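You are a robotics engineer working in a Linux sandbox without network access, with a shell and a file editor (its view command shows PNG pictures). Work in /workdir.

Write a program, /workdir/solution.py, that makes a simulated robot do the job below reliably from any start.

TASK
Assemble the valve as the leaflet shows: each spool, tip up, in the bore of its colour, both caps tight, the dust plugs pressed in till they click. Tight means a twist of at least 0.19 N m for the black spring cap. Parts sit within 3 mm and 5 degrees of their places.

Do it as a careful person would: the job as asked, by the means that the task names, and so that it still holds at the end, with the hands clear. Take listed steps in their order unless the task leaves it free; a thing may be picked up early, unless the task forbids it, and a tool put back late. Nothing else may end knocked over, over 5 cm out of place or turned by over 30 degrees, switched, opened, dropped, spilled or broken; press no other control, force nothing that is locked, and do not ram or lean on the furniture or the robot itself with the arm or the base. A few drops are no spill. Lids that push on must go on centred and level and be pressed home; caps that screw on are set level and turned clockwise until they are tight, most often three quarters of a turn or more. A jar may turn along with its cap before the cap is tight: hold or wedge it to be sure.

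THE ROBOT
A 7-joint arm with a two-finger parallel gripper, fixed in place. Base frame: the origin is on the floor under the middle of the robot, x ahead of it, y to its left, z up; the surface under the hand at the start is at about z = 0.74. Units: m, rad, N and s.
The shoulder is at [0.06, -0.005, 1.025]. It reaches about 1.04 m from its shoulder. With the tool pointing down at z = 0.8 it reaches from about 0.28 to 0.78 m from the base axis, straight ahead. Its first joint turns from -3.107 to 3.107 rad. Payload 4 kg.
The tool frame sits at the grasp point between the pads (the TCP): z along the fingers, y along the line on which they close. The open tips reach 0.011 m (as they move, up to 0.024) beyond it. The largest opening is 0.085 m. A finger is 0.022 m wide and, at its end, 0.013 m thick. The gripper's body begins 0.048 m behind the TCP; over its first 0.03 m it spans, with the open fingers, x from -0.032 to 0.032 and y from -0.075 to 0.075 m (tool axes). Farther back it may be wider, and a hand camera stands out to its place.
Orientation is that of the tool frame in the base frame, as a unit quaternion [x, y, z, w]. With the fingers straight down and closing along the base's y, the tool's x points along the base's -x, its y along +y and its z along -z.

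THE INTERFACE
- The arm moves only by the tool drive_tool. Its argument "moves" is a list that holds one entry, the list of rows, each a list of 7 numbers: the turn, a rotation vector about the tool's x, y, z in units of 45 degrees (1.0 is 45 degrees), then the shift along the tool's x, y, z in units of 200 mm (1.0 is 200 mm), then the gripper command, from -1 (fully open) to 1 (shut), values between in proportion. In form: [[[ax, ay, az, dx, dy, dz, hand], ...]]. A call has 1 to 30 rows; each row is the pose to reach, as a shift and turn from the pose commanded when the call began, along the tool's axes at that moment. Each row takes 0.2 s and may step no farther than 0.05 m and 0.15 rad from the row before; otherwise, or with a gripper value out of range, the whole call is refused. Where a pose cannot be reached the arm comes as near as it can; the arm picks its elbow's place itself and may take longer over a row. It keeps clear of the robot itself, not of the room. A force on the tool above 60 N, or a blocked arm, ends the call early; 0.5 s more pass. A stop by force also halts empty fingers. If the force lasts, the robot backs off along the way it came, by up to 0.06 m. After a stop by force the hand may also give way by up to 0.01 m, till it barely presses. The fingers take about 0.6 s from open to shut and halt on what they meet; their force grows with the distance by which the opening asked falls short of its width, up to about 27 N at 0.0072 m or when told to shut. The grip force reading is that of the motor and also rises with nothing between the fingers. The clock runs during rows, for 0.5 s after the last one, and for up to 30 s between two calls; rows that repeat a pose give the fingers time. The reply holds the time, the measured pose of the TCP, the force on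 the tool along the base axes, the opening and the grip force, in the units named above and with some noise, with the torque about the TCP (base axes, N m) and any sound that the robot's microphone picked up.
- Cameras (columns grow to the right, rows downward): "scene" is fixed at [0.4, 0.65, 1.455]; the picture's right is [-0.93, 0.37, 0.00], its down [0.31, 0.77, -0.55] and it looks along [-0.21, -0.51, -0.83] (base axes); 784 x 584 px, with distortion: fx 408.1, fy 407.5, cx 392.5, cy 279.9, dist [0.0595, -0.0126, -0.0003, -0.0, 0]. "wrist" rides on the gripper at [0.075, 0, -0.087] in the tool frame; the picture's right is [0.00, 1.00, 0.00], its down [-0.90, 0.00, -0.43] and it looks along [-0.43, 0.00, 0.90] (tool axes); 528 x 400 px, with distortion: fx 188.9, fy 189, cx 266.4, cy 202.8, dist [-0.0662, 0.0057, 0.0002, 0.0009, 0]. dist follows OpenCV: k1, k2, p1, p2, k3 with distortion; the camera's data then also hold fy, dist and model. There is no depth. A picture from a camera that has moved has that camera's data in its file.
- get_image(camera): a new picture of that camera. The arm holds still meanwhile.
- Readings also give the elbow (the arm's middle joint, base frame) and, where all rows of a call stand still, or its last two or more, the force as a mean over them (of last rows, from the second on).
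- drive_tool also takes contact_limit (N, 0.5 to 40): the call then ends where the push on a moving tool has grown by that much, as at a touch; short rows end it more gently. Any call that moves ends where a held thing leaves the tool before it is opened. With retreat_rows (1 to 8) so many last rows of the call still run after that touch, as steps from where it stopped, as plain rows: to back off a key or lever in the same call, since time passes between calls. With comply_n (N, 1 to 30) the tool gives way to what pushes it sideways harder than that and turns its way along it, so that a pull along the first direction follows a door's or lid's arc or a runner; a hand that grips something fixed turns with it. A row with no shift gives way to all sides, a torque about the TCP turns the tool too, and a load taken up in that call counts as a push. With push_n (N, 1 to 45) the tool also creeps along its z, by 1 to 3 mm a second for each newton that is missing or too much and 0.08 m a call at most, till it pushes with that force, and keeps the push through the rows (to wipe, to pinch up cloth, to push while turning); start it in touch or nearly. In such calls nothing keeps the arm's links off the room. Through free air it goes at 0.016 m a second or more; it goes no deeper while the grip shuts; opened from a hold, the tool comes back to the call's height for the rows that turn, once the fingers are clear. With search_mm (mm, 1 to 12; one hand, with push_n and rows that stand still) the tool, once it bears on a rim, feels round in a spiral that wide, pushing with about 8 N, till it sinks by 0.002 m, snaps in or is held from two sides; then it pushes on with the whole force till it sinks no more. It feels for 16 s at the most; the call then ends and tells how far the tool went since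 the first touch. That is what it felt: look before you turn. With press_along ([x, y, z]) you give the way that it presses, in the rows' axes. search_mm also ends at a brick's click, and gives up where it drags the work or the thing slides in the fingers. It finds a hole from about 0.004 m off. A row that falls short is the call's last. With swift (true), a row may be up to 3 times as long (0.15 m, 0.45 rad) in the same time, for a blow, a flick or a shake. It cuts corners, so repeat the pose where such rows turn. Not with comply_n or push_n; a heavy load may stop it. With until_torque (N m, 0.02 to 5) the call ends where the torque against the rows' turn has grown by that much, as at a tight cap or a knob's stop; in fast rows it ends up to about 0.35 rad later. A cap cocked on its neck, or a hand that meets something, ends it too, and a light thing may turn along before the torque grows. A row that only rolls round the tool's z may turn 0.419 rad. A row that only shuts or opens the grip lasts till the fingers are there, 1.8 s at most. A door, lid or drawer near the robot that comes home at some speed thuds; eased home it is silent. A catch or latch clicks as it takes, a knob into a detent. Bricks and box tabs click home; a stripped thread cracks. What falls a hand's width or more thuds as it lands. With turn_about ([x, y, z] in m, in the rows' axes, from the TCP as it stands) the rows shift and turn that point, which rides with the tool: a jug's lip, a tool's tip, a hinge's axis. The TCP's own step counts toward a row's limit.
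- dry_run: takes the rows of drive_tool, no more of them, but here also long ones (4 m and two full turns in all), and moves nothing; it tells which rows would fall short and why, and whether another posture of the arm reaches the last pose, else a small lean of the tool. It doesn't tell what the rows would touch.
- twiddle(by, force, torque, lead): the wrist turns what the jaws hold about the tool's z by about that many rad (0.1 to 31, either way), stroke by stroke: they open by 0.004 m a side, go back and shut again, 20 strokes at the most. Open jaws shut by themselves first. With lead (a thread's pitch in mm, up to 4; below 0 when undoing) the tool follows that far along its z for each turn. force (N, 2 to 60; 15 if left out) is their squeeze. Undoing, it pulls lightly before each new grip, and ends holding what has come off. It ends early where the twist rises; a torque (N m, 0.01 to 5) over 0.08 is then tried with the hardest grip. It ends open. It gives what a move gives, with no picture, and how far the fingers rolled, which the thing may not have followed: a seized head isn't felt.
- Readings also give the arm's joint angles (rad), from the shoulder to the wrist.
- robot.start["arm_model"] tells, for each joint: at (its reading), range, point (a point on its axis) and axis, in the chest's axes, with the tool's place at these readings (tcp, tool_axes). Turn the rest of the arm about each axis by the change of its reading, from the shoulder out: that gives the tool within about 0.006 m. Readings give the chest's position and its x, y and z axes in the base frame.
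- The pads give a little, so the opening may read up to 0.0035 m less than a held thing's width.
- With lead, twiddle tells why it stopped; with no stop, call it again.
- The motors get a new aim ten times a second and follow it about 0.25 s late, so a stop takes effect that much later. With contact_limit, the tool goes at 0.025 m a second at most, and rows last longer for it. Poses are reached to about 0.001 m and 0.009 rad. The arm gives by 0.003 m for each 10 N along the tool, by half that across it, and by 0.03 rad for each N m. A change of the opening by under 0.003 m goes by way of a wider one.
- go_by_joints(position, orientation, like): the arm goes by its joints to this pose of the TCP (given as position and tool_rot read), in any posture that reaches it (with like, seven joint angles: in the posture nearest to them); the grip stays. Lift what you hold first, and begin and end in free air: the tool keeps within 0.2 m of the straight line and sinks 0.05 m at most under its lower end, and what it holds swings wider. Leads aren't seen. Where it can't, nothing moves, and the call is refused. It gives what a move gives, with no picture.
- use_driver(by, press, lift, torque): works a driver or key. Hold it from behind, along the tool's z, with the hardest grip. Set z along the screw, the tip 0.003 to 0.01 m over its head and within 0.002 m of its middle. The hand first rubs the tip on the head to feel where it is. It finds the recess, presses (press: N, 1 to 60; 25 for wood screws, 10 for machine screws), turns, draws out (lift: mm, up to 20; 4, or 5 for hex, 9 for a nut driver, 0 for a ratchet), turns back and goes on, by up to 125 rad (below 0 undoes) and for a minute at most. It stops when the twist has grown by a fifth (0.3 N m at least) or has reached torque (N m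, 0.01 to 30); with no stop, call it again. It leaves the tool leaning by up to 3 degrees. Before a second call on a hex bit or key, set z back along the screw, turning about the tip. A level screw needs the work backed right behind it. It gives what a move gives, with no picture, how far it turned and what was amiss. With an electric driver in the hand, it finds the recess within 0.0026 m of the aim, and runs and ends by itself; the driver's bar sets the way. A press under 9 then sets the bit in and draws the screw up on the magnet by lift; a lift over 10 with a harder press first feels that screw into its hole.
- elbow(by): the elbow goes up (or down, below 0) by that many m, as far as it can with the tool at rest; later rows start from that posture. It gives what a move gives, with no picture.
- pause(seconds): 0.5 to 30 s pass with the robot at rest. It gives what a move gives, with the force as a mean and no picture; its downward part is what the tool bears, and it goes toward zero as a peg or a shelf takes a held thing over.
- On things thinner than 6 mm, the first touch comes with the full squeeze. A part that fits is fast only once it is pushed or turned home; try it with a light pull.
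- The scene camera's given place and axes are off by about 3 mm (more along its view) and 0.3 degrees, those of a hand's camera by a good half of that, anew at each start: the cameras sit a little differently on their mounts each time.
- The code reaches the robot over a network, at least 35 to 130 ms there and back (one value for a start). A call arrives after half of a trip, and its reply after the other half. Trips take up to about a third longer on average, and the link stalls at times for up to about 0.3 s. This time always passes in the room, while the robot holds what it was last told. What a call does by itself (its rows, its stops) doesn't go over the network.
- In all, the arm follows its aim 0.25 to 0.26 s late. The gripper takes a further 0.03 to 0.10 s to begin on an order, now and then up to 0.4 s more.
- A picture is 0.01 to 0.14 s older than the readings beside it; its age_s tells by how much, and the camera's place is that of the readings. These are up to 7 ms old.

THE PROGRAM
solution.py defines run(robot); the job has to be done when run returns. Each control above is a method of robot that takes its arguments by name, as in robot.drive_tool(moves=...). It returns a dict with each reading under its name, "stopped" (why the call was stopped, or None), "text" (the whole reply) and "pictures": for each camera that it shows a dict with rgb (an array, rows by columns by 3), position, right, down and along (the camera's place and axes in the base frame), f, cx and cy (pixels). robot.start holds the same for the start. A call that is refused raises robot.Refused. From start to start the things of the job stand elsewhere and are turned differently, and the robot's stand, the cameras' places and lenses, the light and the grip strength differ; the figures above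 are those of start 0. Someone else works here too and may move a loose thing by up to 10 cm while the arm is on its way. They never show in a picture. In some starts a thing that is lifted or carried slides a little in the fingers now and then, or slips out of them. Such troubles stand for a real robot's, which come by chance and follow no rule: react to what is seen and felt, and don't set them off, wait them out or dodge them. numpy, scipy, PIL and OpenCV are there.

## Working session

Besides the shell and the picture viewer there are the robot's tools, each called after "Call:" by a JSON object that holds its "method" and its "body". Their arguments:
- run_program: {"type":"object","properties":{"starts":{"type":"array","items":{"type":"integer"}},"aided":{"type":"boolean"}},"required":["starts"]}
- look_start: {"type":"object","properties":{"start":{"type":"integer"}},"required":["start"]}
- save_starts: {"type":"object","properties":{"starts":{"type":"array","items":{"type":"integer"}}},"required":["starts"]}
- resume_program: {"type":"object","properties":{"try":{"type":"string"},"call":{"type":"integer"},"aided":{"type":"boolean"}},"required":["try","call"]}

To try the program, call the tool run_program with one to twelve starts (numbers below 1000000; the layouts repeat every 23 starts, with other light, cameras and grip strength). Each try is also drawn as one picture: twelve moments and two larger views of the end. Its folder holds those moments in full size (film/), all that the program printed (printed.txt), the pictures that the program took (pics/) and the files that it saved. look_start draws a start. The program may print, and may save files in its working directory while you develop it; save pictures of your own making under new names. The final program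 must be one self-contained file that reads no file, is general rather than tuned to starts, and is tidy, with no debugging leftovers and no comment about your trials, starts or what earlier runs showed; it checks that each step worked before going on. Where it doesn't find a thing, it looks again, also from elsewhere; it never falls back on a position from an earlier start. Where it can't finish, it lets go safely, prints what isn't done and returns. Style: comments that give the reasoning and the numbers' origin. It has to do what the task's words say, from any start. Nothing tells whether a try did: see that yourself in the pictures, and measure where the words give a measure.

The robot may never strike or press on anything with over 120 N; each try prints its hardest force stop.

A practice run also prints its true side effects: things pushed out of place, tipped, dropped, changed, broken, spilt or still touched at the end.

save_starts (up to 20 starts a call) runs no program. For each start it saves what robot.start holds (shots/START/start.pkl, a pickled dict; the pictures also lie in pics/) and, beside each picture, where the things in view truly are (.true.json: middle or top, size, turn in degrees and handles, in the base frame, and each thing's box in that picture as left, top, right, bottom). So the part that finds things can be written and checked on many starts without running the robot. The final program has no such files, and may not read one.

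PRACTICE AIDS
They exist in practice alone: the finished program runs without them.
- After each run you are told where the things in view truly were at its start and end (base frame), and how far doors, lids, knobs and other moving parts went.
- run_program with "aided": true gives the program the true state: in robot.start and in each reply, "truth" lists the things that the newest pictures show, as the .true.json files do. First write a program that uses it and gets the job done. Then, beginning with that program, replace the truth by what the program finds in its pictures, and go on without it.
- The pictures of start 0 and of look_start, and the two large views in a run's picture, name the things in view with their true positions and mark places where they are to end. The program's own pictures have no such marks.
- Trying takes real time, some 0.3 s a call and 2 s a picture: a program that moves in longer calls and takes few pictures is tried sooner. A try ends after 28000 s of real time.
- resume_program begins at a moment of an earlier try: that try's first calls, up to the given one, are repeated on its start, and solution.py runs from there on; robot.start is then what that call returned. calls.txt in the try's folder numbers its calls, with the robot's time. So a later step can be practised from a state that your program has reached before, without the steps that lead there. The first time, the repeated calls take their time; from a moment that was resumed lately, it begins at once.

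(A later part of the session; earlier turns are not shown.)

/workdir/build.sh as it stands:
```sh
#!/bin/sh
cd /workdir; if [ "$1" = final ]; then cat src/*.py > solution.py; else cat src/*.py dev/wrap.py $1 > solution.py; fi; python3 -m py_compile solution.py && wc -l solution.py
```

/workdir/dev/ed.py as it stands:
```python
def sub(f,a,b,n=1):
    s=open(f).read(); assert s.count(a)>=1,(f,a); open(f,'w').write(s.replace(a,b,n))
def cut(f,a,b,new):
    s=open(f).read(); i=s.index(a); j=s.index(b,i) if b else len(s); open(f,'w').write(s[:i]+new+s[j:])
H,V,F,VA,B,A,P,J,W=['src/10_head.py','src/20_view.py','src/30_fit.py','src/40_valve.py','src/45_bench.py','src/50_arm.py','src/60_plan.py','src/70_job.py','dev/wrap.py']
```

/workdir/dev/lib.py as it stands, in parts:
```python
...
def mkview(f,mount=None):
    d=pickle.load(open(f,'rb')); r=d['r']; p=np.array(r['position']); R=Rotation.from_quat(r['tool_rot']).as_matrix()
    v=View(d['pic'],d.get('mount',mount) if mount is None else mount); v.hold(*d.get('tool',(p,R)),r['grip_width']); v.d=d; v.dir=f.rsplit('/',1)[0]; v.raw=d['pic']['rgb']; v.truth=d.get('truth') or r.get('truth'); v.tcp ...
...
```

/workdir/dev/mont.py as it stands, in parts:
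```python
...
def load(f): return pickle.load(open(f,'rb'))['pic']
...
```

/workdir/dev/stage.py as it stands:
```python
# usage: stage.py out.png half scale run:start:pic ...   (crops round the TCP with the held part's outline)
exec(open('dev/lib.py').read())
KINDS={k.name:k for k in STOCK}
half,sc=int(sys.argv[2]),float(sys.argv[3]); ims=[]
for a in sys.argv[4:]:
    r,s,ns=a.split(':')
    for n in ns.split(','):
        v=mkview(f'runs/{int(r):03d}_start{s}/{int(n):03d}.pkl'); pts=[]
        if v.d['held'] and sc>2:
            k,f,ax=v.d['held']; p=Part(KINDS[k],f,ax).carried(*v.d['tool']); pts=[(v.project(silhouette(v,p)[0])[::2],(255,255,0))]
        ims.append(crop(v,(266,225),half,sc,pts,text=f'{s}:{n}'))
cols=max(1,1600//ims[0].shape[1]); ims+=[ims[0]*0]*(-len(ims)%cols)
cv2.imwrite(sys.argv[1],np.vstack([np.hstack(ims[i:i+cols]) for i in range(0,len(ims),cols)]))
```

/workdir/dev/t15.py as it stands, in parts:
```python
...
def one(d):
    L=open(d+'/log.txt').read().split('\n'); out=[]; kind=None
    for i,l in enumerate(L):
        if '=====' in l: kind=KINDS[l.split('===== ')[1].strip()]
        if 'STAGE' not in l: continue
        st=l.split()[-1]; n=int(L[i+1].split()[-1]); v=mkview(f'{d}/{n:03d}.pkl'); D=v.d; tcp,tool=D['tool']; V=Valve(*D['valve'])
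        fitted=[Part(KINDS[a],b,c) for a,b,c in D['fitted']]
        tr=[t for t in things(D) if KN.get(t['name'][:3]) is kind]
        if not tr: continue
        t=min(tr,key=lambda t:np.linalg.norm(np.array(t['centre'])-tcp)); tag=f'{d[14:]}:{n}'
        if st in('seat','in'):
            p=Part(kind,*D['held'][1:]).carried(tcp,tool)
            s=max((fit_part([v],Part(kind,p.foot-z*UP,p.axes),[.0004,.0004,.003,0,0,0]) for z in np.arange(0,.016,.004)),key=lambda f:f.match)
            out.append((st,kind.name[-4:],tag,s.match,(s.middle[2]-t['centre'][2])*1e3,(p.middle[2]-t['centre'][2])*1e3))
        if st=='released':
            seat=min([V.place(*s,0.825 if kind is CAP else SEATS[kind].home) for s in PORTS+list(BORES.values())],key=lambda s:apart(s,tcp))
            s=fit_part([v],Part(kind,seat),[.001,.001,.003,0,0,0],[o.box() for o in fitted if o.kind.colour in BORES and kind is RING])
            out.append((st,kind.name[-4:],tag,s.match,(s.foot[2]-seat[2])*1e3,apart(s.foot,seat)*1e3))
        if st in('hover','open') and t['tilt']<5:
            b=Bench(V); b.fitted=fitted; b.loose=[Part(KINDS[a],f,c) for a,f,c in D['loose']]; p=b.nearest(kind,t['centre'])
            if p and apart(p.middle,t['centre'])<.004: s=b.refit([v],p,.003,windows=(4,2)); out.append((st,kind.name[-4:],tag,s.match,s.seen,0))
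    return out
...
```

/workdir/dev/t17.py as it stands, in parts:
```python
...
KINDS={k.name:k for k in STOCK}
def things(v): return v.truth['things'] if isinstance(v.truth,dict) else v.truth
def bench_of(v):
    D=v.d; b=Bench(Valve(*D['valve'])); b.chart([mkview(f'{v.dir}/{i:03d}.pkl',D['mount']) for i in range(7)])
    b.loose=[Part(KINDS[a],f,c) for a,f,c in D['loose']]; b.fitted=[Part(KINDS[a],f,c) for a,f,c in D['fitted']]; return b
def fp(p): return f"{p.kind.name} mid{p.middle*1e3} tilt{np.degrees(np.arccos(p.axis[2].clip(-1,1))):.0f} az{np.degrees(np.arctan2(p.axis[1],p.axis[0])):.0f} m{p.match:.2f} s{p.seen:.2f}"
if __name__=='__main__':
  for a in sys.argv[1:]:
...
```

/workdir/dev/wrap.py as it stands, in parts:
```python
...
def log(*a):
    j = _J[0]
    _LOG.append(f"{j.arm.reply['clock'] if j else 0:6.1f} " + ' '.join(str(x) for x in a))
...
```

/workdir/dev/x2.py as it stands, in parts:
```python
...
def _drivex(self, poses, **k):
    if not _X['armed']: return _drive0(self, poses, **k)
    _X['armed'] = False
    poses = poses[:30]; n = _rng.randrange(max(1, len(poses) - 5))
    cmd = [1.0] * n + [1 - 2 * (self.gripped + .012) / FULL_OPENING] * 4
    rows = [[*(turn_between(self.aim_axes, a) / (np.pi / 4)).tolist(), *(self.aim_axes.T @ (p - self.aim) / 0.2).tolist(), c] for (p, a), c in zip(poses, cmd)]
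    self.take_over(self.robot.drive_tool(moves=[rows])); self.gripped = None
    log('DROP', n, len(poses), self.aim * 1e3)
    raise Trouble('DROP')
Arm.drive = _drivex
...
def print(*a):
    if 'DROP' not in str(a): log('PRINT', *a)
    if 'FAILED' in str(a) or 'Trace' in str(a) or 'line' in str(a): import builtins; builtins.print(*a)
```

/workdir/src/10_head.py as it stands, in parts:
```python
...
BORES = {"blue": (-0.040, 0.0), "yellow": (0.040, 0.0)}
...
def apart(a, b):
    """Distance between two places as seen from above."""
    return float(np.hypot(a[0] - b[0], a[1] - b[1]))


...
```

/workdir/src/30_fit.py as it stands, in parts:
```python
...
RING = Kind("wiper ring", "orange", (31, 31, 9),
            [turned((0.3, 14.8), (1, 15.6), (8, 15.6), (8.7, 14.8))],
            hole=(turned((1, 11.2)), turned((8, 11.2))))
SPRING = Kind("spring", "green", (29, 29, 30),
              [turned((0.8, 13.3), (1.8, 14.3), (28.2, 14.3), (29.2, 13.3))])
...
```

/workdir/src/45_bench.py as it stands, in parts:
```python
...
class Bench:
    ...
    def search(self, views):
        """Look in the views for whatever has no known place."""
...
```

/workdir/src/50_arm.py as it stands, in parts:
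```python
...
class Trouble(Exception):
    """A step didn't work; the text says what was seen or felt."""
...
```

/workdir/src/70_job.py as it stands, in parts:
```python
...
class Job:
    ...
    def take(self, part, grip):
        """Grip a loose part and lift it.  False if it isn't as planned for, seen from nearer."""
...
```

```bash
cd /workdir
cat > dev/ep.py <<'E'
# usage: ep.py run start [t0 t1] : compact episodes; with truth of the step's kind when it changes
import sys,re,pickle,numpy as np
r,s=int(sys.argv[1]),sys.argv[2]; t0,t1=(float(sys.argv[3]),float(sys.argv[4])) if sys.argv[3:] else (0,1e9)
d=f'runs/{r:03d}_start{s}'; out=[]; kind=''; last={}; cur=[]; bad=False
def flush():
    global cur,bad
    if bad or sys.argv[3:]: print(' '.join(cur))
    cur=[]; bad=False
def rnd(x): return re.sub(r'(\d+)\.\d*',r'\1',re.sub(r'\s+',' ',x)).replace('[ ','[').replace(' ]',']')
seen=set()
for l in open(d+'/log.txt'):
    try: t=float(l.split()[0])
    except: continue
    x=l[7:].strip()
    if x.startswith('>> step'):
        flush(); kind=x[8:].split('(')[0].strip(); seen=set()
        if t0<=t<=t1: cur=[f'\n{t:.0f} {kind.upper()}:']
        continue
    if not t0<=t<=t1: continue
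    if x.startswith('pic'):
        n=int(x.split()[1]); T=pickle.load(open(f'{d}/{n:03d}.pkl','rb'))['truth']; T=T['things'] if isinstance(T,dict) else T or []
        col={'blue':'blu','yellow':'yel','wiper':'ora','dust':'red'}.get(kind.split()[0] if kind else '','bla' if 'cap' in kind else 'gre')
        for q in T:
            if q['name'][:3]==col and q['centre'][2]<.87:
                key=(round(q['centre'][0],2),round(q['centre'][1],2),q['tilt']>20)
                if not any(abs(key[0]-k[0])+abs(key[1]-k[1])<.015 and k[2]==key[2] for k in seen):
                    seen.add(key)
                    if bad: cur.append(f"(T{n} {q['centre'][0]*1e3:.0f},{q['centre'][1]*1e3:.0f},{q['centre'][2]*1e3:.0f} t{q['tilt']})")
    elif x.startswith('DROP'): bad=True; cur.append('DROP'+rnd(x[x.index('['):]))
    elif x.startswith('found') and bad: m=re.match(r'found <(.*?) \[(.*?)\] ax\[(.*?)\] (m\S+)',x); cur.append(f"found[{m[1][-4:]} {rnd(m[2]).strip()} {'L' if np.hypot(*map(float,m[3].split()))>400 else 'U'} {m[4]}]")
    elif x.startswith('>> take') and bad: m=re.search(r'(sw\S+) (lean\S+) \S+ (room\S+)>',x); cur.append(f"{t:.0f}take({x.split('<')[1].split('[')[0].strip()[-4:]},{rnd(m[2])},{rnd(m[3])})")
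    elif x.startswith('take -> False') and bad: cur.append('no')
    elif x.startswith('>> park'): cur.append('PARK')
    elif x.startswith('>> sweep'): cur.append(f'{t:.0f}SWEEP')
    elif x.startswith('>> seek') and bad: cur.append('seek')
    elif x.startswith('>> fit ') and bad: cur.append('FIT')
    elif x.startswith('FAILED'): cur.append('FAILED'); bad=True
    elif x.startswith('!!') and x.split()[1] in('take','fit','choose','park','sweep','tighten','seek') and 'DROP' not in x: bad=True; cur.append('!'+x.split("Trouble(")[-1][1:36].replace(' ','_'))
flush()
E
for s in 6 8 12 14 17; do echo "=== $s"; python3 dev/ep.py 16 $s | grep . | cut -c1-900; done
```

```text
=== 6
129 WIPER RING: DROP[499 208 914] seek (T18 453,317,744 t180) found[ring 453 315 740 U m0.84] 170take(ring,lean0,room11) FIT (T24 499,210,839 t180)
642 DUST PLUG: DROP[438 170 885] seek (T52 433,177,837 t0) found[plug 433 176 825 U m0.89] 678take(plug,lean0,room8) FIT (T57 442,170,862 t0)
=== 8
132 WIPER RING: !the_fingers_shut_to_0_mm,_not_31') seek (T19 356,283,744 t0) found[ring 356 281 740 U m0.81] 168take(ring,lean0,room13) FIT DROP[381 464 922] seek (T24 308,509,744 t0) found[ring 308 507 740 U m0.82] 205take(ring,lean0,room9) FIT (T30 381,466,839 t0)
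281 SPRING: DROP[268 350 926] seek found[ring 247 327 740 U m0.91] 318take(ring,lean0,room10) FIT (T43 381,466,859 t0)
389 SPRING CAP: DROP[310 250 945] seek (T50 323,277,762 t90) found[ cap 313 249 762 L m0.92] 425take( cap,lean0,room69) FIT (T56 381,466,859 t0)
572 SPRING CAP: PARK PARK PARK PARK !the_arm_didn't_get_there_(out_of_re PARK !the_arm_didn't_get_there_(out_of_re PARK !the_arm_didn't_get_there_(out_of_re PARK !the_arm_didn't_get_there_(out_of_re PARK !the_arm_didn't_get_there_(out_of_re PARK !the_arm_didn't_get_there_(out_of_re FAILED
799 DUST PLUG: !it_slipped_out_of_the_fingers') seek found[plug 527 208 740 U m1.00] 832take(plug,lean0,room20) FIT (T86 369,398,862 t0)
=== 12
39 BLUE SPOOL: !it_stops_short_of_its_seat') PARK (T18 68,492,827 t1) 180take(pool,lean0,room75) FIT
212 YELLOW SPOOL: DROP[246 565 1000] seek (T25 120,569,751 t90) found[pool 109 617 751 L m0.74] found[ring 311 699 740 U m0.88] 247take(pool,lean0,room46) PARK (T30 68,491,792 t90) 292take(pool,lean-35,room4) PARK !it_slipped_out_of_the_fingers') seek (T33 88,523,751 t90) found[pool 40 536 751 L m0.67] 331take(pool,lean0,room53) PARK 381take(pool,lean-35,room39) PARK !it_slipped_out_of_the_fingers') seek (T41 59,253,40 t130) seek !it_is_nowhere_in_sight') seek seek !it_is_nowhere_in_sight') seek seek !it_is_nowhere_in_sight') FAILED
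865 SPRING CAP: DROP[289 509 947] seek found[ cap 331 524 740 U m0.70] 905take( cap,lean7,room6) FIT (T122 275,501,859 t0)
1052 SPRING CAP: DROP[388 351 945] seek (T125 622,285,762 t90) found[plug 734 258 740 U m1.00] found[ cap 650 283 762 L m0.99] 1088take( cap,lean-35,room40) PARK !the_arm_didn't_get_there_(out_of_re PARK !the_arm_didn't_get_there_(out_of_re PARK !the_arm_didn't_get_there_(out_of_re PARK !the_arm_didn't_get_there_(out_of_re PARK !the_arm_didn't_get_there_(out_of_re FAILED
1240 DUST PLUG: !the_arm_didn't_get_there_(out_of_re seek 1278take(plug,lean41,room23) no 1283take(plug,lean35,room45) no 1293take(plug,lean0,room32) no 1298take(plug,lean0,room41) no 1301take(plug,lean0,room50) FIT (T157 294,396,861 t58) (T162 303,407,835 t56) !it_stops_short_of_its_seat') PARK (T166 71,492,791 t56) 1422take(plug,lean0,room55) (T167 71,505,750 t100) !the_fingers_shut_to_19_mm,_not_16') seek 1455take(plug,lean0,room55) no 1459take(plug,lean0,room52) PARK 1495take(plug,lean35,room38) PARK (T178 68,492,790 t6) 1536take(plug,lean0,room58) FIT (T181 295,395,862 t0)
=== 14
37 BLUE SPOOL: DROP[215 532 997] seek found[pool 193 541 753 U m0.80] 85take(pool,lean0,room20) FIT (T15 381,466,811 t0)
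272 SPRING: DROP[459 411 925] seek (T33 552,372,754 t90) found[ring 540 363 754 L m0.82] 309take(ring,lean0,room15) FIT (T39 381,466,859 t0)
346 SPRING: PARK PARK DROP[529 112 925] seek found[ring 558 17 740 U m0.82] 458take(ring,lean0,room48) FIT (T54 438,410,859 t0)
640 SPRING CAP: DROP[422 304 945] seek (T61 367,205,761 t90) found[ cap 341 198 762 L m0.81] 681take( cap,lean35,room22) PARK (T66 560,13,803 t180) 724take( cap,lean0,room69) no 729take( cap,lean35,room70) PARK !the_arm_didn't_get_there_(out_of_re PARK !the_arm_didn't_get_there_(out_of_re PARK !the_arm_didn't_get_there_(out_of_re PARK !the_arm_didn't_get_there_(out_of_re PARK !the_arm_didn't_get_there_(out_of_re FAILED
762 DUST PLUG: !the_arm_didn't_get_there_(out_of_re PARK !the_arm_didn't_get_there_(out_of_re PARK (T70 289,267,752 t0) (T70 491,431,752 t0) (T70 253,310,752 t0) 804take(plug,lean14,room2) FIT (T73 335,432,862 t1)
860 DUST PLUG: DROP[369 396 888] seek (T77 401,395,837 t180) found[plug 400 394 850 U m0.90] 896take(plug,lean0,room43) FIT (T82 367,396,863 t0)
935 DUST PLUG: PARK PARK PARK !the_arm_didn't_get_there_(out_of_re PARK !the_arm_didn't_get_there_(out_of_re PARK !the_arm_didn't_get_there_(out_of_re PARK !the_arm_didn't_get_there_(out_of_re PARK (T92 560,280,794 t1) 1106take(plug,lean0,room63) FIT (T95 403,364,862 t0)
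=== 17
36 BLUE SPOOL: DROP[338 660 977] seek found[pool 338 662 753 U m0.95] 81take(pool,lean-7,room31) FIT (T15 417,501,811 t0)
163 WIPER RING: DROP[416 501 911] seek (T24 447,466,829 t0) found[ring 447 466 825 U m0.77] 201take(ring,lean0,room4) FIT (T30 417,502,864 t0)
348 SPRING CAP: DROP[408 431 946] seek (T46 407,-3,22 t90) seek 480take( cap,lean0,room39) FIT (T67 416,501,858 t0)
629 SPRING CAP: !it_is_nowhere_in_sight') seek seek !it_is_nowhere_in_sight') seek seek !it_is_nowhere_in_sight') seek seek !it_is_nowhere_in_sight') seek seek !it_is_nowhere_in_sight') seek seek !it_is_nowhere_in_sight') FAILED
```

```bash
cd /workdir && for s in 13 15 16 18 19 20 22; do echo "=== $s"; python3 dev/ep.py 16 $s | grep . | sed -E "s/the_arm_didn't_get_there_\(out_of_re/REACH/g; s/(seek seek )?!it_is_nowhere_in_sight'\)/NOSEE/g; s/_out_of_the_fingers'\)//g" | cut -c1-620; done
```

```text
=== 13
37 BLUE SPOOL: DROP[366 465 997] seek (T9 265,446,751 t90) found[pool 296 483 751 L m0.65] 87take(pool,lean0,room5) PARK (T14 46,526,789 t90) 134take(pool,lean-35,room39) PARK !REACH PARK !REACH PARK !REACH PARK !REACH PARK !REACH FAILED
173 YELLOW SPOOL: DROP[236 557 998] seek found[pool 185 598 753 U m0.81] 206take(pool,lean0,room56) FIT (T25 473,374,811 t0)
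244 WIPER RING: DROP[416 430 915] seek (T28 272,471,744 t0) found[ring 272 471 740 U m0.63] 285take(ring,lean0,room8) FIT (T34 417,431,839 t0)
324 WIPER RING: PARK NOSEE NOSEE NOSEE NOSEE NOSEE NOSEE FAILED
866 SPRING: DROP[435 382 925] seek (T140 474,302,767 t0) found[ring 473 302 754 U m0.75] 906take(ring,lean14,room1) FIT (T146 416,430,859 t0)
961 SPRING: DROP[264 415 926] seek (T149 276,434,755 t180) found[ring 276 433 740 U m0.93] 999take(ring,lean0,room14) FIT (T155 473,375,850 t180)
1172 SPRING CAP: DROP[622 313 943] seek (T162 636,313,762 t90) found[ cap 609 316 762 L m0.93] 1211take( cap,lean0,room43) PARK (T167 597,-23,801 t90) 1254take( cap,lean35,room40) (T168 593,-27,762 t90) PARK (T170 596,-24,809 t0) 1294take( cap,lean0,room69) FIT (T174 473,374,858 t0)
1449 DUST PLUG: DROP[369 393 886] seek (T179 364,398,837 t0) found[plug 364 397 825 U m0.94] 1489take(plug,lean0,room12) !the_fingers_shut_to_0_mm,_not_16') seek (T184 438,325,832 t83) found[plug 435 337 836 L m0.64] 1519take(plug,lean0,room21) FIT
1558 DUST PLUG: DROP[429 191 935] seek (T193 611,195,752 t180) found[plug 612 194 765 U m1.00] 1594take(plug,lean-41,room1) PARK (T198 78,495,793 t11) 1646take(plug,lean0,room63) (T199 162,552,750 t100) found[plug 152 543 751 L m1.00] no 1651take(plug,lean-35,room46) PARK (T202 595,-23,788 t89) 1698take(plug,lean-35,room39) PARK (T205 595,-22,792 t4) 1754take(plug,lean0,room63) FIT (T208 404,362,866 t0)
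1794 DUST PLUG: 1794SWEEP PARK !the_hand_touched_something_on_its_w seek 1911take(plug,lean0,room52) !the_hand_touched_something_on_its_w seek 1941SWEEP seek found[plug 87 535 751 L m0.76] 1980SWEEP seek found[plug 87 535 751 L m0.79] 2026SWEEP seek found[plug 87 536 751 L m0.81] 2070SWEEP seek found[plug 87 535 751 L m0.82] 2112SWEEP seek found[plug 87 535 751 L m0.81] 2154SWEEP seek found[plug 87 535 751 L m0.82] 2195SWEEP seek found[plug 87 536 751 L m0.80] 2235SWEEP seek found[plug 88 536 751 L m0.76] 2278SWEEP seek found[plug 88 536 751 L m0.75] 2320SWEEP seek found[plug 88 536 751 L m0.78] 2361SWEEP seek fo
=== 15
38 BLUE SPOOL: DROP[261 718 1000] seek found[pool 260 723 753 U m0.93] 92take(pool,lean-14,room23) FIT (T16 310,537,811 t0)
151 YELLOW SPOOL: DROP[222 691 999] NOSEE NOSEE NOSEE NOSEE NOSEE FAILED
842 SPRING: DROP[310 536 913] seek (T121 281,485,839 t90) found[ring 273 471 839 L m0.79] 880take(ring,lean0,room48) FIT !it_slipped seek (T126 156,405,754 t90) found[ring 143 395 754 L m0.62] 921take(ring,lean0,room3) PARK (T131 88,512,793 t90) 954take(ring,lean0,room29) PARK 989take(ring,lean35,room9) no 993take(ring,lean35,room14) PARK (T138 -16,588,796 t179) 1032take(ring,lean0,room49) FIT (T142 310,536,859 t180)
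1144 SPRING CAP: DROP[310 536 945] seek (T152 451,578,767 t180) found[llet 227 734 740 U m0.86] found[ cap 450 577 795 U m0.67] 1180take( cap,lean0,room42) FIT (T158 310,537,858 t0)
1326 SPRING CAP: PARK !REACH PARK !REACH PARK !REACH PARK (T161 490,349,803 t90) 1398take( cap,lean-35,room22) (T162 513,336,762 t90) found[ cap 535 320 762 L m0.95] no 1410take( cap,lean-35,room40) PARK (T166 490,351,807 t0) 1449take( cap,lean0,room69) FIT (T170 367,480,858 t0)
1628 DUST PLUG: !the_fingers_shut_to_0_mm,_not_16') seek (T177 501,247,752 t0) found[plug 500 246 740 U m1.00] 1661take(plug,lean0,room38) FIT DROP[296 468 932] seek (T182 429,282,751 t61) found[plug 422 292 751 L m0.70] 1701take(plug,lean0,room62) FIT !it_slipped seek (T187 627,200,750 t100) found[plug 631 188 751 L m0.97] 1742take(plug,lean41,room23) PARK (T192 549,113,791 t2) 1788take(plug,lean0,room63) FIT (T195 298,468,864 t0)
1825 DUST PLUG: 1825SWEEP 1866SWEEP PARK DROP[497 187 933] seek (T208 538,196,751 t61) found[plug 534 208 751 L m0.76] 1996take(plug,lean-41,room33) no 2004take(plug,lean41,room23) no 2018take(plug,lean41,room23) PARK !it_slipped seek found[plug 545 217 751 L m0.98] 2056take(plug,lean41,room23) PARK !it_slipped seek (T221 553,23,752 t0) found[plug 552 22 740 U m0.97] 2111take(plug,lean0,room62) FIT (T226 329,433,863 t0)
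=== 16
39 BLUE SPOOL: DROP[229 606 994] seek found[pool 206 608 753 U m0.85] 88take(pool,lean0,room36) FIT (T15 381,607,811 t0)
125 YELLOW SPOOL: DROP[387 576 998] seek (T18 260,668,751 t90) found[pool 267 619 751 L m0.64] 159take(pool,lean-2,room4) PARK (T23 559,152,794 t90) 209take(pool,lean35,room39) no 213take(pool,lean35,room39) PARK (T27 560,153,830 t0) 255take(pool,lean0,room102) FIT (T31 438,551,811 t0)
295 WIPER RING: DROP[135 728 924] seek found[ring 87 741 740 U m0.77] 336take(ring,lean-7,room18) FIT (T40 381,608,839 t0)
376 WIPER RING: DROP[40 682 921] seek found[ring 38 681 740 U m0.76] 417take(ring,lean0,room43) FIT (T49 438,551,839 t0)
460 SPRING: DROP[396 594 926] seek (T52 605,557,755 t0) found[ring 604 557 740 U m0.99] 498take(ring,lean0,room16) FIT (T58 381,608,859 t0)
535 SPRING: DROP[602 556 877] seek (T61 621,550,755 t0) found[ring 620 550 740 U m0.99] found[ cap 386 406 740 U m0.98] 571take(ring,lean-14,room41) FIT (T67 437,551,859 t0)
609 SPRING CAP: DROP[386 407 945] seek (T70 429,414,762 t90) found[plug 471 477 751 L m0.95] found[ cap 401 419 762 L m0.80] 646take( cap,lean0,room31) FIT (T76 381,607,859 t0)
807 SPRING CAP: 807SWEEP PARK PARK DROP[439 543 946] seek (T88 694,285,762 t90) found[plug 731 338 751 L m0.93] found[ cap 667 300 762 L m0.93] 976take( cap,lean-21,room0) PARK 1018take( cap,lean35,room40) PARK 1061take( cap,lean0,room69) FIT (T100 438,551,859 t0)
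1250 DUST PLUG: PARK !REACH PARK !REACH PARK !REACH PARK !REACH PARK !REACH PARK !REACH FAILED
1334 DUST PLUG: 1334SWEEP 1369SWEEP !it_slipped seek 1396SWEEP seek (T113 542,545,750 t100) found[plug 427 412 751 L m0.93] 1434SWEEP seek found[plug 445 409 751 L m0.90] 1480SWEEP seek (T119 584,361,750 t99) found[plug 549 537 751 L m0.99] 1526SWEEP seek (T122 561,556,750 t100) found[plug 569 548 751 L m0.94] 1562SWEEP seek (T125 576,599,750 t99) found[plug 585 592 751 L m0.98] 1604SWEEP seek (T128 510,640,750 t99) found[plug 520 634 751 L m0.97] 1644SWEEP seek (T131 473,682,750 t99) found[plug 480 673 751 L m0.96] 1684SWEEP seek (T134 446,710,750 t99) found[plug 454 701 751 L m0.97] 1723SWEEP seek (T137 455,692
=== 18
94 YELLOW SPOOL: DROP[639 363 997] seek found[pool 650 370 753 U m0.97] 130take(pool,lean-2,room56) FIT (T19 649,80,811 t0)
309 SPRING: DROP[548 279 924] seek (T36 473,310,754 t90) found[ring 473 295 754 L m0.61] 348take(ring,lean0,room48) FIT (T42 649,160,859 t0)
606 SPRING CAP: DROP[639 56 947] seek (T56 197,23,67 t90) seek NOSEE NOSEE NOSEE NOSEE NOSEE FAILED
1244 DUST PLUG: DROP[474 256 908] seek (T148 458,245,751 t61) found[plug 460 244 740 U m0.58] 1292take(plug,lean0,room59) no 1297take(plug,lean0,room50) found[plug 471 243 751 L m0.82] FIT (T154 590,167,863 t0)
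1335 DUST PLUG: DROP[605 -37 933] seek (T158 611,-59,752 t180) found[plug 611 -58 740 U m0.87] 1372take(plug,lean0,room32) no 1385take(plug,lean-35,room9) PARK (T165 475,-289,791 t90) 1431take(plug,lean0,room52) no 1437take(plug,lean0,room52) PARK (T169 475,281,792 t64) 1474take(plug,lean-35,room22) PARK 1530take(plug,lean0,room57) (T173 475,301,750 t100) found[plug 475 289 751 L m0.71] no 1535take(plug,lean41,room23) PARK (T176 455,298,789 t4) 1576take(plug,lean0,room63) FIT (T179 592,120,862 t0)
1610 DUST PLUG: PARK DROP[509 -185 933] seek (T186 480,-340,752 t180) found[plug 480 -340 765 U m1.00] 1702take(plug,lean35,room45) !REACH seek 1727take(plug,lean35,room45) !REACH seek 1748take(plug,lean35,room45) !REACH seek 1768take(plug,lean35,room45) !REACH seek 1790take(plug,lean35,room45) !REACH FAILED
=== 19
42 BLUE SPOOL: DROP[535 -310 999] seek (T9 613,-365,751 t90) found[pool 629 -318 751 L m0.60] 90take(pool,lean35,room7) PARK (T14 559,-44,829 t0) 138take(pool,lean0,room98) FIT (T19 537,-310,811 t0)
191 YELLOW SPOOL: DROP[737 -252 975] seek found[pool 750 -260 753 U m1.00] 225take(pool,lean-7,room56) FIT (T28 480,-367,811 t0)
302 WIPER RING: !the_fingers_shut_to_0_mm,_not_31') seek (T35 671,-127,744 t0) found[ring 671 -128 740 U m0.62] 340take(ring,lean0,room46) FIT (T41 480,-367,839 t0)
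377 SPRING: DROP[531 -403 928] seek (T44 645,-448,754 t90) found[ring 643 -462 754 L m0.77] 413take(ring,lean0,room18) FIT (T50 536,-310,859 t0)
449 SPRING: PARK !REACH PARK !REACH PARK !REACH PARK !REACH PARK !REACH PARK !REACH FAILED
490 SPRING CAP: DROP[462 -434 942] seek (T55 464,-482,762 t90) found[ cap 436 -484 762 L m0.90] 526take( cap,lean0,room49) FIT (T61 537,-310,858 t0)
681 SPRING CAP: PARK PARK PARK !REACH PARK !REACH PARK !REACH PARK !REACH PARK !REACH PARK !REACH FAILED
821 DUST PLUG: !REACH PARK !REACH PARK !REACH PARK !REACH PARK !REACH PARK !REACH FAILED
842 DUST PLUG: !REACH PARK !REACH PARK !REACH PARK !REACH PARK !REACH PARK !REACH FAILED
861 DUST PLUG: !REACH PARK !REACH PARK !REACH PARK !REACH PARK !REACH PARK !REACH FAILED
=== 20
39 BLUE SPOOL: DROP[346 596 998] seek (T9 346,651,825 t0) found[pool 345 651 775 U m0.99] 88take(pool,lean-7,room28) FIT (T15 346,572,811 t0)
125 YELLOW SPOOL: DROP[279 672 1001] seek found[pool 289 699 753 U m0.92] 158take(pool,lean-7,room56) FIT (T24 402,515,811 t0)
194 WIPER RING: DROP[346 572 922] seek (T27 277,611,744 t0) found[ring 276 611 740 U m0.90] 233take(ring,lean0,room4) FIT (T33 346,572,839 t0)
350 SPRING: DROP[314 505 925] seek (T43 309,475,755 t0) found[ring 309 475 740 U m0.88] 388take(ring,lean0,room23) FIT (T49 345,572,859 t0)
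446 SPRING: 446SWEEP DROP[226 582 926] seek (T55 201,617,754 t90) found[ring 201 602 754 L m0.77] 543take(ring,lean0,room34) PARK (T60 93,548,795 t90) 582take(ring,lean35,room31) found[ring 70 557 754 L m0.93] no 586take(ring,lean35,room32) PARK (T64 95,547,797 t0) 627take(ring,lean0,room49) FIT (T68 403,516,859 t0)
806 SPRING CAP: DROP[401 514 945] seek (T75 587,366,762 t90) found[ cap 579 339 762 L m0.84] 846take( cap,lean0,room52) no 859take( cap,lean-35,room40) PARK (T82 539,132,807 t0) 903take( cap,lean0,room69) FIT (T86 402,515,858 t0)
=== 22
89 YELLOW SPOOL: DROP[604 376 999] seek (T13 561,401,751 t90) found[pool 580 446 751 L m0.71] 128take(pool,lean-35,room5) PARK (T18 454,318,831 t1) 178take(pool,lean0,room76) FIT !it_slipped seek (T21 524,233,751 t90) found[pool 501 276 751 L m0.68] 215SWEEP seek (T24 547,293,751 t90) found[pool 546 342 751 L m0.69] 264SWEEP seek (T27 546,413,751 t90) found[pool 545 462 751 L m0.67] 311take(pool,lean35,room6) PARK (T32 461,313,829 t8) 358take(pool,lean0,room76) found[pool 466 307 740 U m0.98] no 363take(pool,lean0,room69) FIT (T37 649,180,811 t0)
506 SPRING: DROP[427 67 926] seek (T50 419,139,755 t180) found[ring 420 138 740 U m0.59] 543take(ring,lean0,room7) FIT (T56 649,259,859 t180)
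618 SPRING CAP: DROP[578 219 946] seek (T63 150,885,22 t90) seek 755take( cap,lean0,room69) FIT (T84 649,260,858 t0)
922 SPRING CAP: NOSEE NOSEE NOSEE NOSEE NOSEE NOSEE FAILED
```

```bash
cd /workdir && cat > dev/raw.sh <<'E'
#!/bin/bash
awk -v a=$3 -v b=$4 '$1>=a && $1<=b' /workdir/runs/$(printf %03d $((10#$1)))_start$2/log.txt | sed -E "s/\{'push_n.*\} / PUSH /; s/\{'contact_limit': ([0-9.]+)\}/cl\1/; s/ +/ /g; s/stopped in row/row/; s/\[ /[/g; s/([0-9]{3})\.[0-9]* /\1 /g" | grep -v ">> \(choose\|lower\|follow\|is_home\|let_go\|fetch\)\|-> True\|!! fetch\|choose ->" | cut -c1-${5:-150}
E
chmod +x dev/raw.sh; for s in 8 12 13 14 15 16 18 19; do grep -n -m1 -B4 "!! \(park\|take\) Trouble(\"the arm" runs/016_start$s/log.txt | sed -E 's/ +/ /g' | cut -c1-260 | grep "plan_\|>> take\| d[0-9]* " ; echo; done
```

```text
696- 717.2 plan_parking -> <grip [154.87 480.22 768.1 ] sw-94 lean-54.9 op56 room24.7>
697- 721.3 d41 z0.9510 err[ 39.13 -6.38 142.9 ] F[ 0.9 0.3 -1.3] w0.0422 out of reach, approached as far as the arm can: row 6 (row 6: joint 6 at its end (1 is at the shoulder); short by 0.005 m and 0.0 rad)

910-1110.0 plan_parking -> <grip [513.06 295.8 779.78] sw59 lean55.1 op56 room5.1>
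911-1118.2 d40 z0.9590 err[ 28.68 -3.52 139.22] F[ 0.1 -0.8 -0.6] w0.0432 out of reach, approached as far as the arm can: row 24 (row 24: joint 6 at its end (1 is at the shoulder); short by 0.003 m and 0.105 rad)

130- 154.9 plan_parking -> <grip [ 31.56 532.34 809.73] sw58 lean55.0 op34 room35.3>
131- 164.0 d40 z0.9802 err[ -0.78 -3.2 130.47] F[-0.1 -0.2 -2.2] w0.0218 out of reach, approached as far as the arm can: row 1 (row 1: joint 6 at its end (1 is at the shoulder); short by 0.002 m and 0.07 rad)

711- 746.2 plan_parking -> <grip [561.62 -24.36 768.36] sw94 lean-54.8 op56 room25.0>
712- 750.2 d41 z0.9442 err[ 1.05 35.01 135.84] F[-0.2 -0.3 -0.5] w0.0421 out of reach, approached as far as the arm can: row 6 (row 6: joint 6 at its end (1 is at the shoulder); short by 0.013 m and 0.017 rad)

969-1347.3 plan_parking -> <grip [504.25 344.21 768.11] sw-71 lean55.1 op56 room-6.8>
970-1360.7 d41 z0.9815 err[-31.15 63.13 173.39] F[ 0.1 0. -2.1] w0.0438 out of reach, approached as far as the arm can: row 23 (row 23: joint 6 at its end (1 is at the shoulder); short by 0.004 m and 0.052 rad)

1062-1273.8 plan_parking -> <grip [572.9 140.82 771.95] sw-58 lean53.8 op33 room-0.0>
1063-1286.3 d41 z0.9429 err[ 35.62 48.94 130.95] F[ 0.2 -0.1 -0.2] w0.0159 out of reach, approached as far as the arm can: row 24 (row 24: joint 6 at its end (1 is at the shoulder); short by 0.005 m and 0.052 rad)

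1297-1701.7 plan_grip -> <grip [ 483.82 -347.04 774.94] sw-22 lean35.0 op37 room45.8>
1299-1701.7 >> take <dust plug [ 480.25 -340.56 765. ] ax[ 0. -0.] m1.00 s2.00> <grip [ 483.82 -347.04 774.94] sw-22 lean35.0 op37 room45.8>
1300-1712.0 d35 z0.9219 err[-0.17 18.44 24.9 ] F[-0.3 0.6 0. ] w0.0374 out of reach, approached as far as the arm can: row 29 (row 29: joint 6 at its end (1 is at the shoulder); short by 0.019 m and 0.035 rad)

494- 470.4 plan_parking -> <grip [567.76 -75.32 773.76] sw-0 lean39.7 op41 room33.8>
495- 478.6 d40 z0.9492 err[ 11.78 -38.26 135.44] F[-0.7 0.5 -0.6] w0.0281 out of reach, approached as far as the arm can: row 28 (row 28: joint 6 at its end (1 is at the shoulder); short by 0.009 m and 0.07 rad)
```

```bash
cd /workdir && dev/raw.sh 16 12 292 318 170; echo; dev/raw.sh 16 12 62 100 170 | head -40
```

```text
 295 d16 z0.8963 err[0.36 0.55 -0.7 ] F[-0.23 -0.15 -0.1 ] w0.0375 
 295 pic 31
 295 examine -> <yellow spool [20.39 506 751.66] ax[962 -269.79] m0.78 s1.00>
 296 d2 z0.8965 err[-0.25 0.64 -0.5 ] F[-0.6 -0.2 -0.3] w0.0375 
 301 d12 cl6 z0.8127 err[-0.35 -1.26 -0.46] F[-0.32 -0.13 0.04] w0.0375 
 301 pic 32
 301 examine -> <yellow spool [20.89 507 751.66] ax[961 -273.02] m0.67 s1.00>
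 302 d2 z0.8126 err[0.41 -0.28 -0.56] F[0.6 -0.1 -0.4] w0.0375 
 304 d4 cl6 z0.7800 err[-0.79 -0.68 -0.16] F[-0.4 0.7 0.3] w0.0375 
 305 d4 cl6 z0.7683 err[-0.39 0.12 0.14] F[-0.4 -0.1 0.2] w0.0375 
 306 d2 z0.7686 err[-0.19 0.12 0.44] F[-0.01 0.06 0.14] w0.0375 
 307 d1 z0.7676 err[-0.39 0.02 -0.56] F[0.12 0.04 -0.16] w0.0217 
 309 d6 z0.7979 err[-0.39 -1.08 -0.26] F[0.2 0. -2. ] w0.0217 
 309 >> park 
 309 plan_parking -> <grip [53.95 501 808.89] sw58 lean55.2 op34 room25.2>
 313 !! park Trouble('it slipped out of the fingers')
 313 PRINT yellow spool: it slipped out of the fingers
 313 >> regroup yellow spool
 314 d4 z1.0083 err[1. 0. 0.1] F[0.2 -0.1 -0.5] w0.0002 
 315 d3 z1.0132 err[1.2 -0.6 0. ] F[-0.13 -0.05 0.29] w0.0002 
 315 >> seek yellow spool

 62.9 d2 z0.9043 err[0.64 0.07 0.32] F[0.5 -0.2 0.1] w0.0383 
 64.2 d4 cl6 z0.8994 err[0.54 0.07 0.42] F[0.37 -0.12 -0.16] w0.0383 
 64.2 pic 8
 64.2 examine -> <blue spool [164 676 753.05] ax[-0. 0.] m0.95 s1.00>
 65.6 d2 z0.8999 err[1.4 0.28 0.92] F[0.2 0.4 -0.5] w0.0383 
 66.5 d2 z0.8985 err[-0.7 -0.72 -0.48] F[0.7 -0.3 -0.6] w0.0383 
 68.5 d4 cl6 z0.8659 err[0.4 -0.62 -0.08] F[0. 1. -0.5] w0.0383 
 69.9 d4 cl6 z0.8528 err[0.3 -0.32 -1.18] F[-0.5 0.5 0.1] w0.0383 
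 70.9 d2 z0.8531 err[0.3 -0.22 -0.88] F[-0.02 -0.23 0.08] w0.0383 
 71.9 d1 z0.8532 err[0.3 -0.22 -0.78] F[-0.27 -0.05 0.12] w0.0214 
 73.6 d6 z0.8838 err[-0.9 -0.52 -0.18] F[-0.1 0.3 -3. ] w0.0214 
 73.6 >> fit (-0.0400,0.0000)
 73.6 plan_placing -> <grip [275 501 861.15] sw0 lean-0.0 op32 room2.9>
 78.4 d19 z0.9590 err[-0.49 -0.58 -1.15] foot[1.08 -0.45 97.85] Fh[-0.01 -0.22 -2.99] w0.0214 
 78.4 pic 9
 80.1 d5 z0.9372 err[-0.29 -1.18 -0.95] foot[1.67 0.14 76.05] Fh[-0.34 0.29 -3. ] w0.0214 
 81.1 d2 z0.9368 err[-0.19 0.82 -1.35] foot[-0.22 -0.54 75.65] Fh[0.09 0.04 -2.1 ] w0.0214 
 82.1 d2 z0.9395 err[-0.09 0.62 1.35] foot[-0.18 -0.54 78.35] Fh[0.14 -0.59 -1.9 ] w0.0214 
 83.0 d2 z0.9381 err[0.01 0.52 -0.05] foot[-0.02 -0.24 76.95] Fh[-0.45 0.03 -1.6 ] w0.0214 
 84.4 d4 cl3 z0.9324 err[0.81 -0.18 0.16] foot[0.21 0.6 71.25] Fh[-0.78 -0.22 -2.2 ] w0.0214 
 88.6 d18 cl15 z0.8645 err[0.31 0.12 0.46] foot[0.13 0.02 3.35] Fh[-0.38 -0.38 -2. ] w0.0214 
 90.0 d8 cl3 z0.8633 err[0.71 0.12 6.57] foot[-0.03 0.39 2.15] Fh[0.39 -0.16 -2.5 ] w0.0214 row 4: the force on the tool changed by 
 90.0 lower -> False
 91.4 d4 z0.8634 err[0.71 0.12 0.1 ] foot[-0.03 0.39 2.25] Fh[-0.3 0. -2.44] w0.0214 
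 92.3 d2 z0.8634 err[0.7 0.07 0.1 ] foot[-0.03 0.39 2.25] Fh[0.05 -0.08 -2.69] w0.0214 
 92.3 pic 10
 92.3 is_home -> False
```

```bash
cd /workdir && dev/raw.sh 16 22 178 203 170;  python3 dev/stage.py /tmp/a.png 130 1.5 16:12:30,31,32 16:22:18,19,20 16:12:9,10 16:15:19,20,21,22
```

```text
 182 d21 z0.8978 err[-1.21 1.49 0.8 ] F[0.05 0.3 0.02] w0.0382 
 182 pic 19
 182 examine -> <yellow spool [455 314 740.11] ax[-2.92 9.8 ] m0.89 s1.00>
 183 d2 z0.8977 err[-0.82 1.44 0.7 ] F[-0.4 -0.4 0. ] w0.0382 
 184 d2 z0.8966 err[-0.32 0.74 -0.4 ] F[-0.3 0.1 -0.7] w0.0382 
 186 d5 cl6 z0.8864 err[0.18 1.24 0.36] F[0.12 -0.09 0.08] w0.0382 
 186 pic 20
 186 examine -> <yellow spool [455 314 740.11] ax[-2.92 9.8 ] m0.92 s1.00>
 187 d2 z0.8865 err[0.17 1.32 0.46] F[0.08 0.22 0.41] w0.0382 
 188 d2 z0.8854 err[-0.23 0.22 -0.64] F[0. -0.4 -0.3] w0.0382 
 190 d4 cl6 z0.8518 err[0.07 -1.38 -1.24] F[-0.2 -0.7 0. ] w0.0382 
 191 d4 cl6 z0.8397 err[0.57 -0.78 -1.34] F[0.2 0.5 -1. ] w0.0382 
 192 d2 z0.8397 err[0.57 -0.68 -1.34] F[-0.02 0.28 -0.02] w0.0382 
 193 d2 z0.8408 err[-0.63 0.12 -0.24] F[-0.4 0. 0.5] w0.0382 
 194 d1 z0.8408 err[-0.73 0.32 -0.24] F[-0.12 -0.07 0.13] w0.0221 
 196 d6 z0.8730 err[-0.63 0.12 1.96] F[0.6 -0.3 -2.5] w0.0221 
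 196 >> fit (0.0400,0.0000)
 196 plan_placing -> <grip [648 179 861.69] sw0 lean-0.3 op32 room3.5>
 200 !! fit Trouble('it slipped out of the fingers')
 200 PRINT yellow spool: it slipped out of the fingers
 200 >> regroup yellow spool
 201 d4 z1.0319 err[-0.6 3.1 0.6] F[-0.4 0.5 0. ] w0.0 
 202 d3 z1.0363 err[-0.4 2. 0. ] F[0.07 -0.07 0.44] w0.0 
 202 >> seek yellow spool
```

View /tmp/a.png

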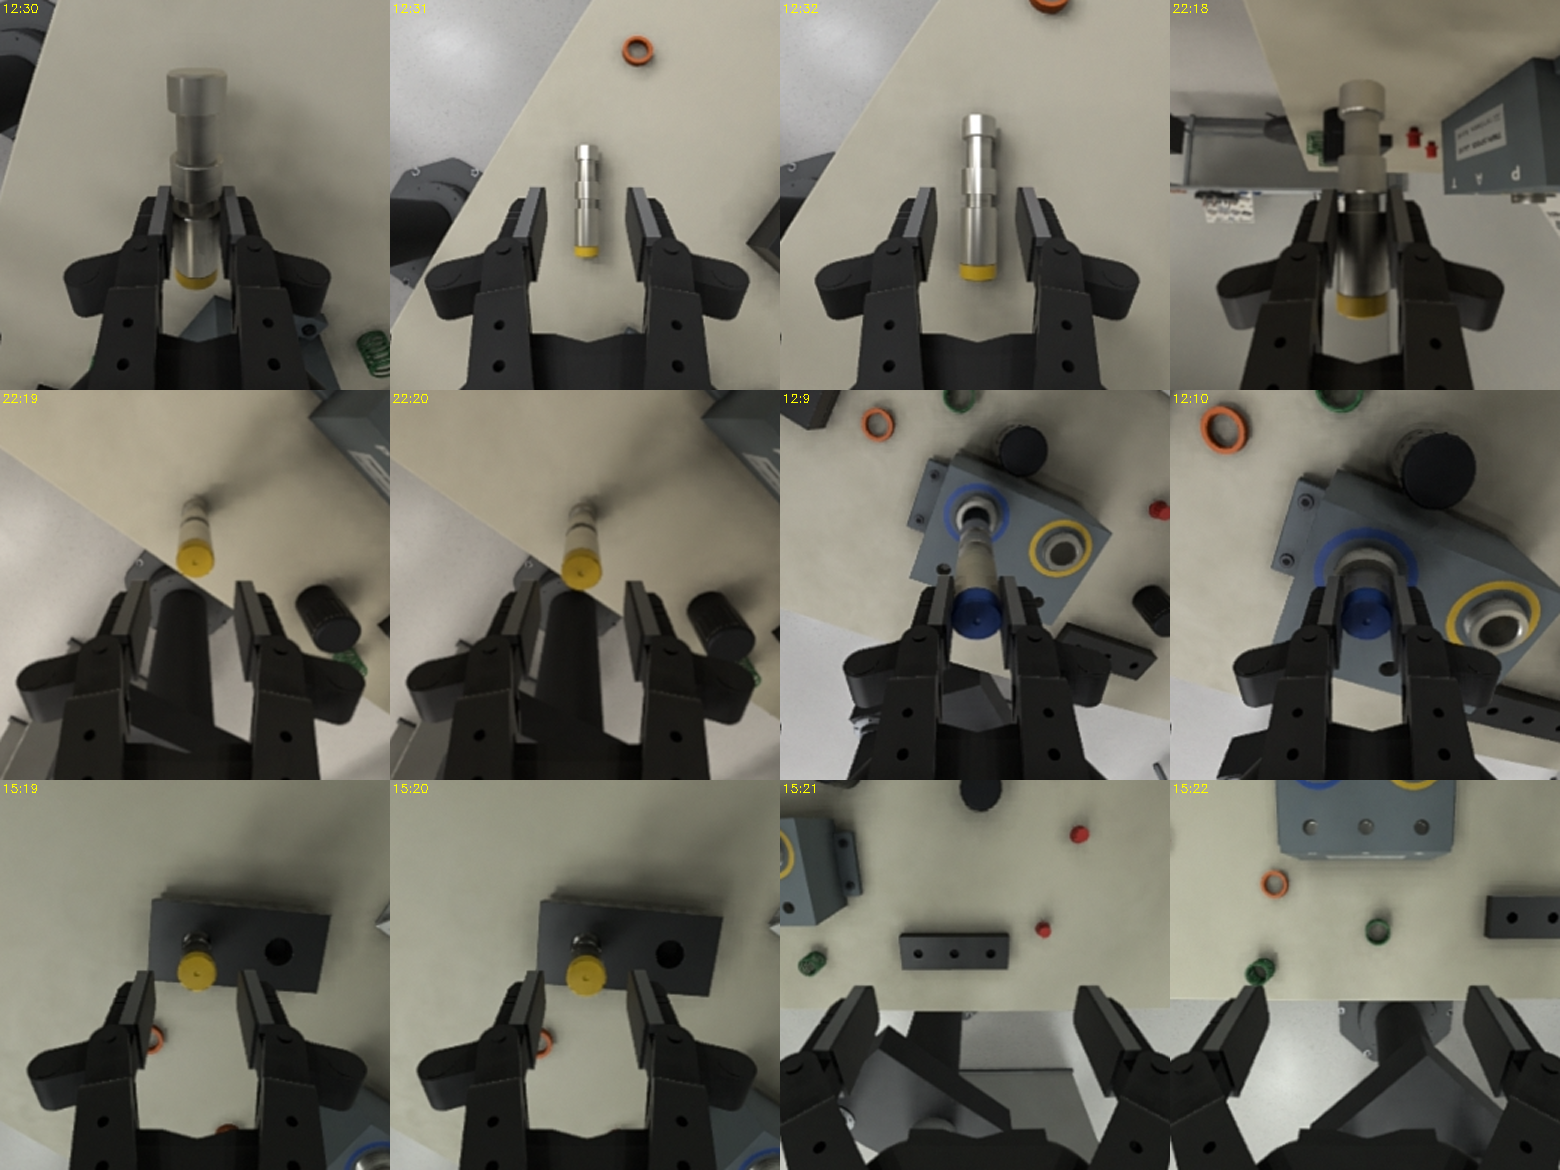

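```bash
cd /workdir && grep -ho "heard: [^|]*" runs/015_start*/log.txt runs/016_start*/log.txt | sed -E 's/[0-9.]+/N/g' | sort | uniq -c; cat > dev/t18.py <<'E'
# offline: first seek after each drop/slip/sweep, compared with truth
exec(open('dev/t17.py').read().split("if __name__")[0])
from multiprocessing import Pool
import re
def episodes(d):
    L=open(d+'/log.txt').read().split('\n'); kind=None; out=[]; fresh=False
    for i,l in enumerate(L):
        if 'DROP' in l or 'slipped' in l or '>> sweep' in l: fresh=True
        if '>> seek' in l and fresh:
            fresh=False; kind=l.split('>> seek')[1].strip(); ns=[int(x.split()[-1]) for x in L[i:i+16] if ' pic ' in x][:3]
            if len(ns)==3: out.append((d,kind,ns))
    return out
def one(e):
    d,kn,ns=e; kind=KINDS[kn]; V=[mkview(f'{d}/{n:03d}.pkl') for n in ns]; b=bench_of(V[0]); T=[]
    for v in V[::-1]:
        for t in things(v):
            if kind.colour in t['name'] and 'rack' not in t['name'] and all(apart(t['centre'],o['centre'])>.012 for o in T): T.append(t)
    known=[p for p in b.loose+b.fitted if p.kind is kind]; T=[t for t in T if all(apart(t['centre'],p.middle)>.01 for p in known) and t['centre'][2]>.7]
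    before=list(b.loose); t0=time.time(); b.missing=lambda k,m=b.missing: m(k) if k is kind else 0; b.search(V); new=[p for p in b.loose if p not in before]
    if not T and not new: return None
    o=f"{d[5:8]}:{d[14:]}:{','.join(map(str,ns))}:{kind.name.split()[0] if kind.colour in BORES else kind.name.split()[-1]}"
    if not new: return o+f" MISS {[(t['centre'],t['tilt']) for t in T]}"
    p=new[0]
    if not T: return o+' FALSE '+fp(p)
    t=min(T,key=lambda t:apart(t['centre'],p.middle)); err=np.linalg.norm(p.middle-t['centre'])*1e3; tilt=np.degrees(np.arccos(p.axis[2].clip(-1,1))); dt=abs(tilt-t['tilt'])
    if kind in(RING,SPRING): dt=min(dt,abs(180-tilt-t['tilt']))
    return o+(f" BAD e{err:.0f} true {t['centre']} t{t['tilt']} got {fp(p)} {len(T)}" if err>3.5 or dt>8 else f" ok t{t['tilt']} m{p.match:.2f} {time.time()-t0:.0f}s")
if __name__=='__main__':
    E=[e for r in sys.argv[1:] for d in sorted(glob.glob(f'runs/{int(r):03d}_start*')) for e in episodes(d)[:14]]
    with Pool(2) as P: R=[r for r in P.map(one,E,1) if r]
    print(len(R)); print('\n'.join(r for r in R if ' ok ' not in r)); print(' | '.join(r.split(':')[-1].replace(' ok','') for r in R if ' ok ' in r))
E
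time python3 dev/t18.py 16
```

```text
     56 heard: snap
      3 heard: thud
      1 heard: thud, thud
78
016:15:21,22,23:yellow MISS [([0.181, 0.74, 0.806], 18)]
016:15:182,183,184:plug BAD e1 true [0.429, 0.282, 0.751] t61 got dust plug mid[428.61 281.4  750.34] tilt95 az-62 m0.70 s3.00 1
016:15:208,209,210:plug BAD e1 true [0.538, 0.196, 0.751] t61 got dust plug mid[537.66 196.23 750.34] tilt95 az-75 m0.76 s2.00 1
016:16:110,111,112:plug MISS [([0.421, 0.402, 0.75], 100)]
016:18:148,149,150:plug BAD e3 true [0.458, 0.245, 0.751] t61 got dust plug mid[460.84 244.53 752.5 ] tilt0 az-127 m0.58 s3.00 1
016:18:158,159,160:plug BAD e1 true [0.611, -0.059, 0.752] t180 got dust plug mid[611.63 -58.29 752.5 ] tilt0 az91 m0.87 s2.00 1
yellow t90 m0.74 10s | yellow t90 m0.67 9s | cap t0 m0.70 4s | cap t90 m0.99 1s | blue t90 m0.65 9s | yellow t0 m0.81 0s | ring t0 m0.63 1s | spring t0 m0.75 3s | spring t180 m0.93 1s | cap t90 m0.93 2s | plug t0 m0.94 1s | plug t180 m1.00 3s | plug t100 m0.97 3s | plug t99 m0.76 3s | plug t99 m0.79 3s | plug t99 m0.81 3s | plug t99 m0.82 3s | plug t99 m0.81 3s | blue t0 m0.80 1s | spring t90 m0.82 2s | spring t0 m0.82 1s | cap t90 m0.81 3s | plug t180 m0.90 3s | blue t0 m0.93 0s | spring t90 m0.79 1s | spring t90 m0.62 1s | cap t180 m0.67 3s | plug t100 m0.97 2s | plug t99 m0.95 2s | plug t100 m0.96 2s | plug t100 m0.98 4s | plug t0 m0.97 0s | blue t0 m0.85 1s | yellow t90 m0.64 13s | ring t0 m0.78 1s | ring t0 m0.76 1s | spring t0 m0.99 0s | spring t0 m0.99 1s | cap t90 m0.82 2s | cap t90 m0.86 2s | cap t90 m0.93 1s | plug t99 m0.88 3s | plug t100 m0.94 3s | plug t99 m0.90 2s | plug t100 m0.99 3s | blue t0 m0.95 0s | ring t0 m0.77 0s | yellow t0 m0.97 0s | spring t90 m0.61 2s | plug t180 m1.00 3s | blue t90 m0.60 7s | yellow t0 m1.00 0s | spring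 t90 m0.77 1s | cap t90 m0.90 2s | blue t0 m0.99 2s | yellow t0 m0.92 0s | ring t0 m0.90 0s | spring t0 m0.88 0s | spring t0 m0.91 0s | spring t90 m0.77 1s | cap t90 m0.84 1s | yellow t90 m0.71 10s | yellow t90 m0.68 9s | yellow t90 m0.69 8s | yellow t90 m0.67 9s | spring t180 m0.58 2s | ring t180 m0.84 0s | plug t0 m0.89 0s | ring t0 m0.82 0s | spring t0 m0.91 0s | cap t90 m0.92 3s | plug t0 m1.00 0s
real	3m12.749s
user	5m54.460s
sys	0m10.539s
```

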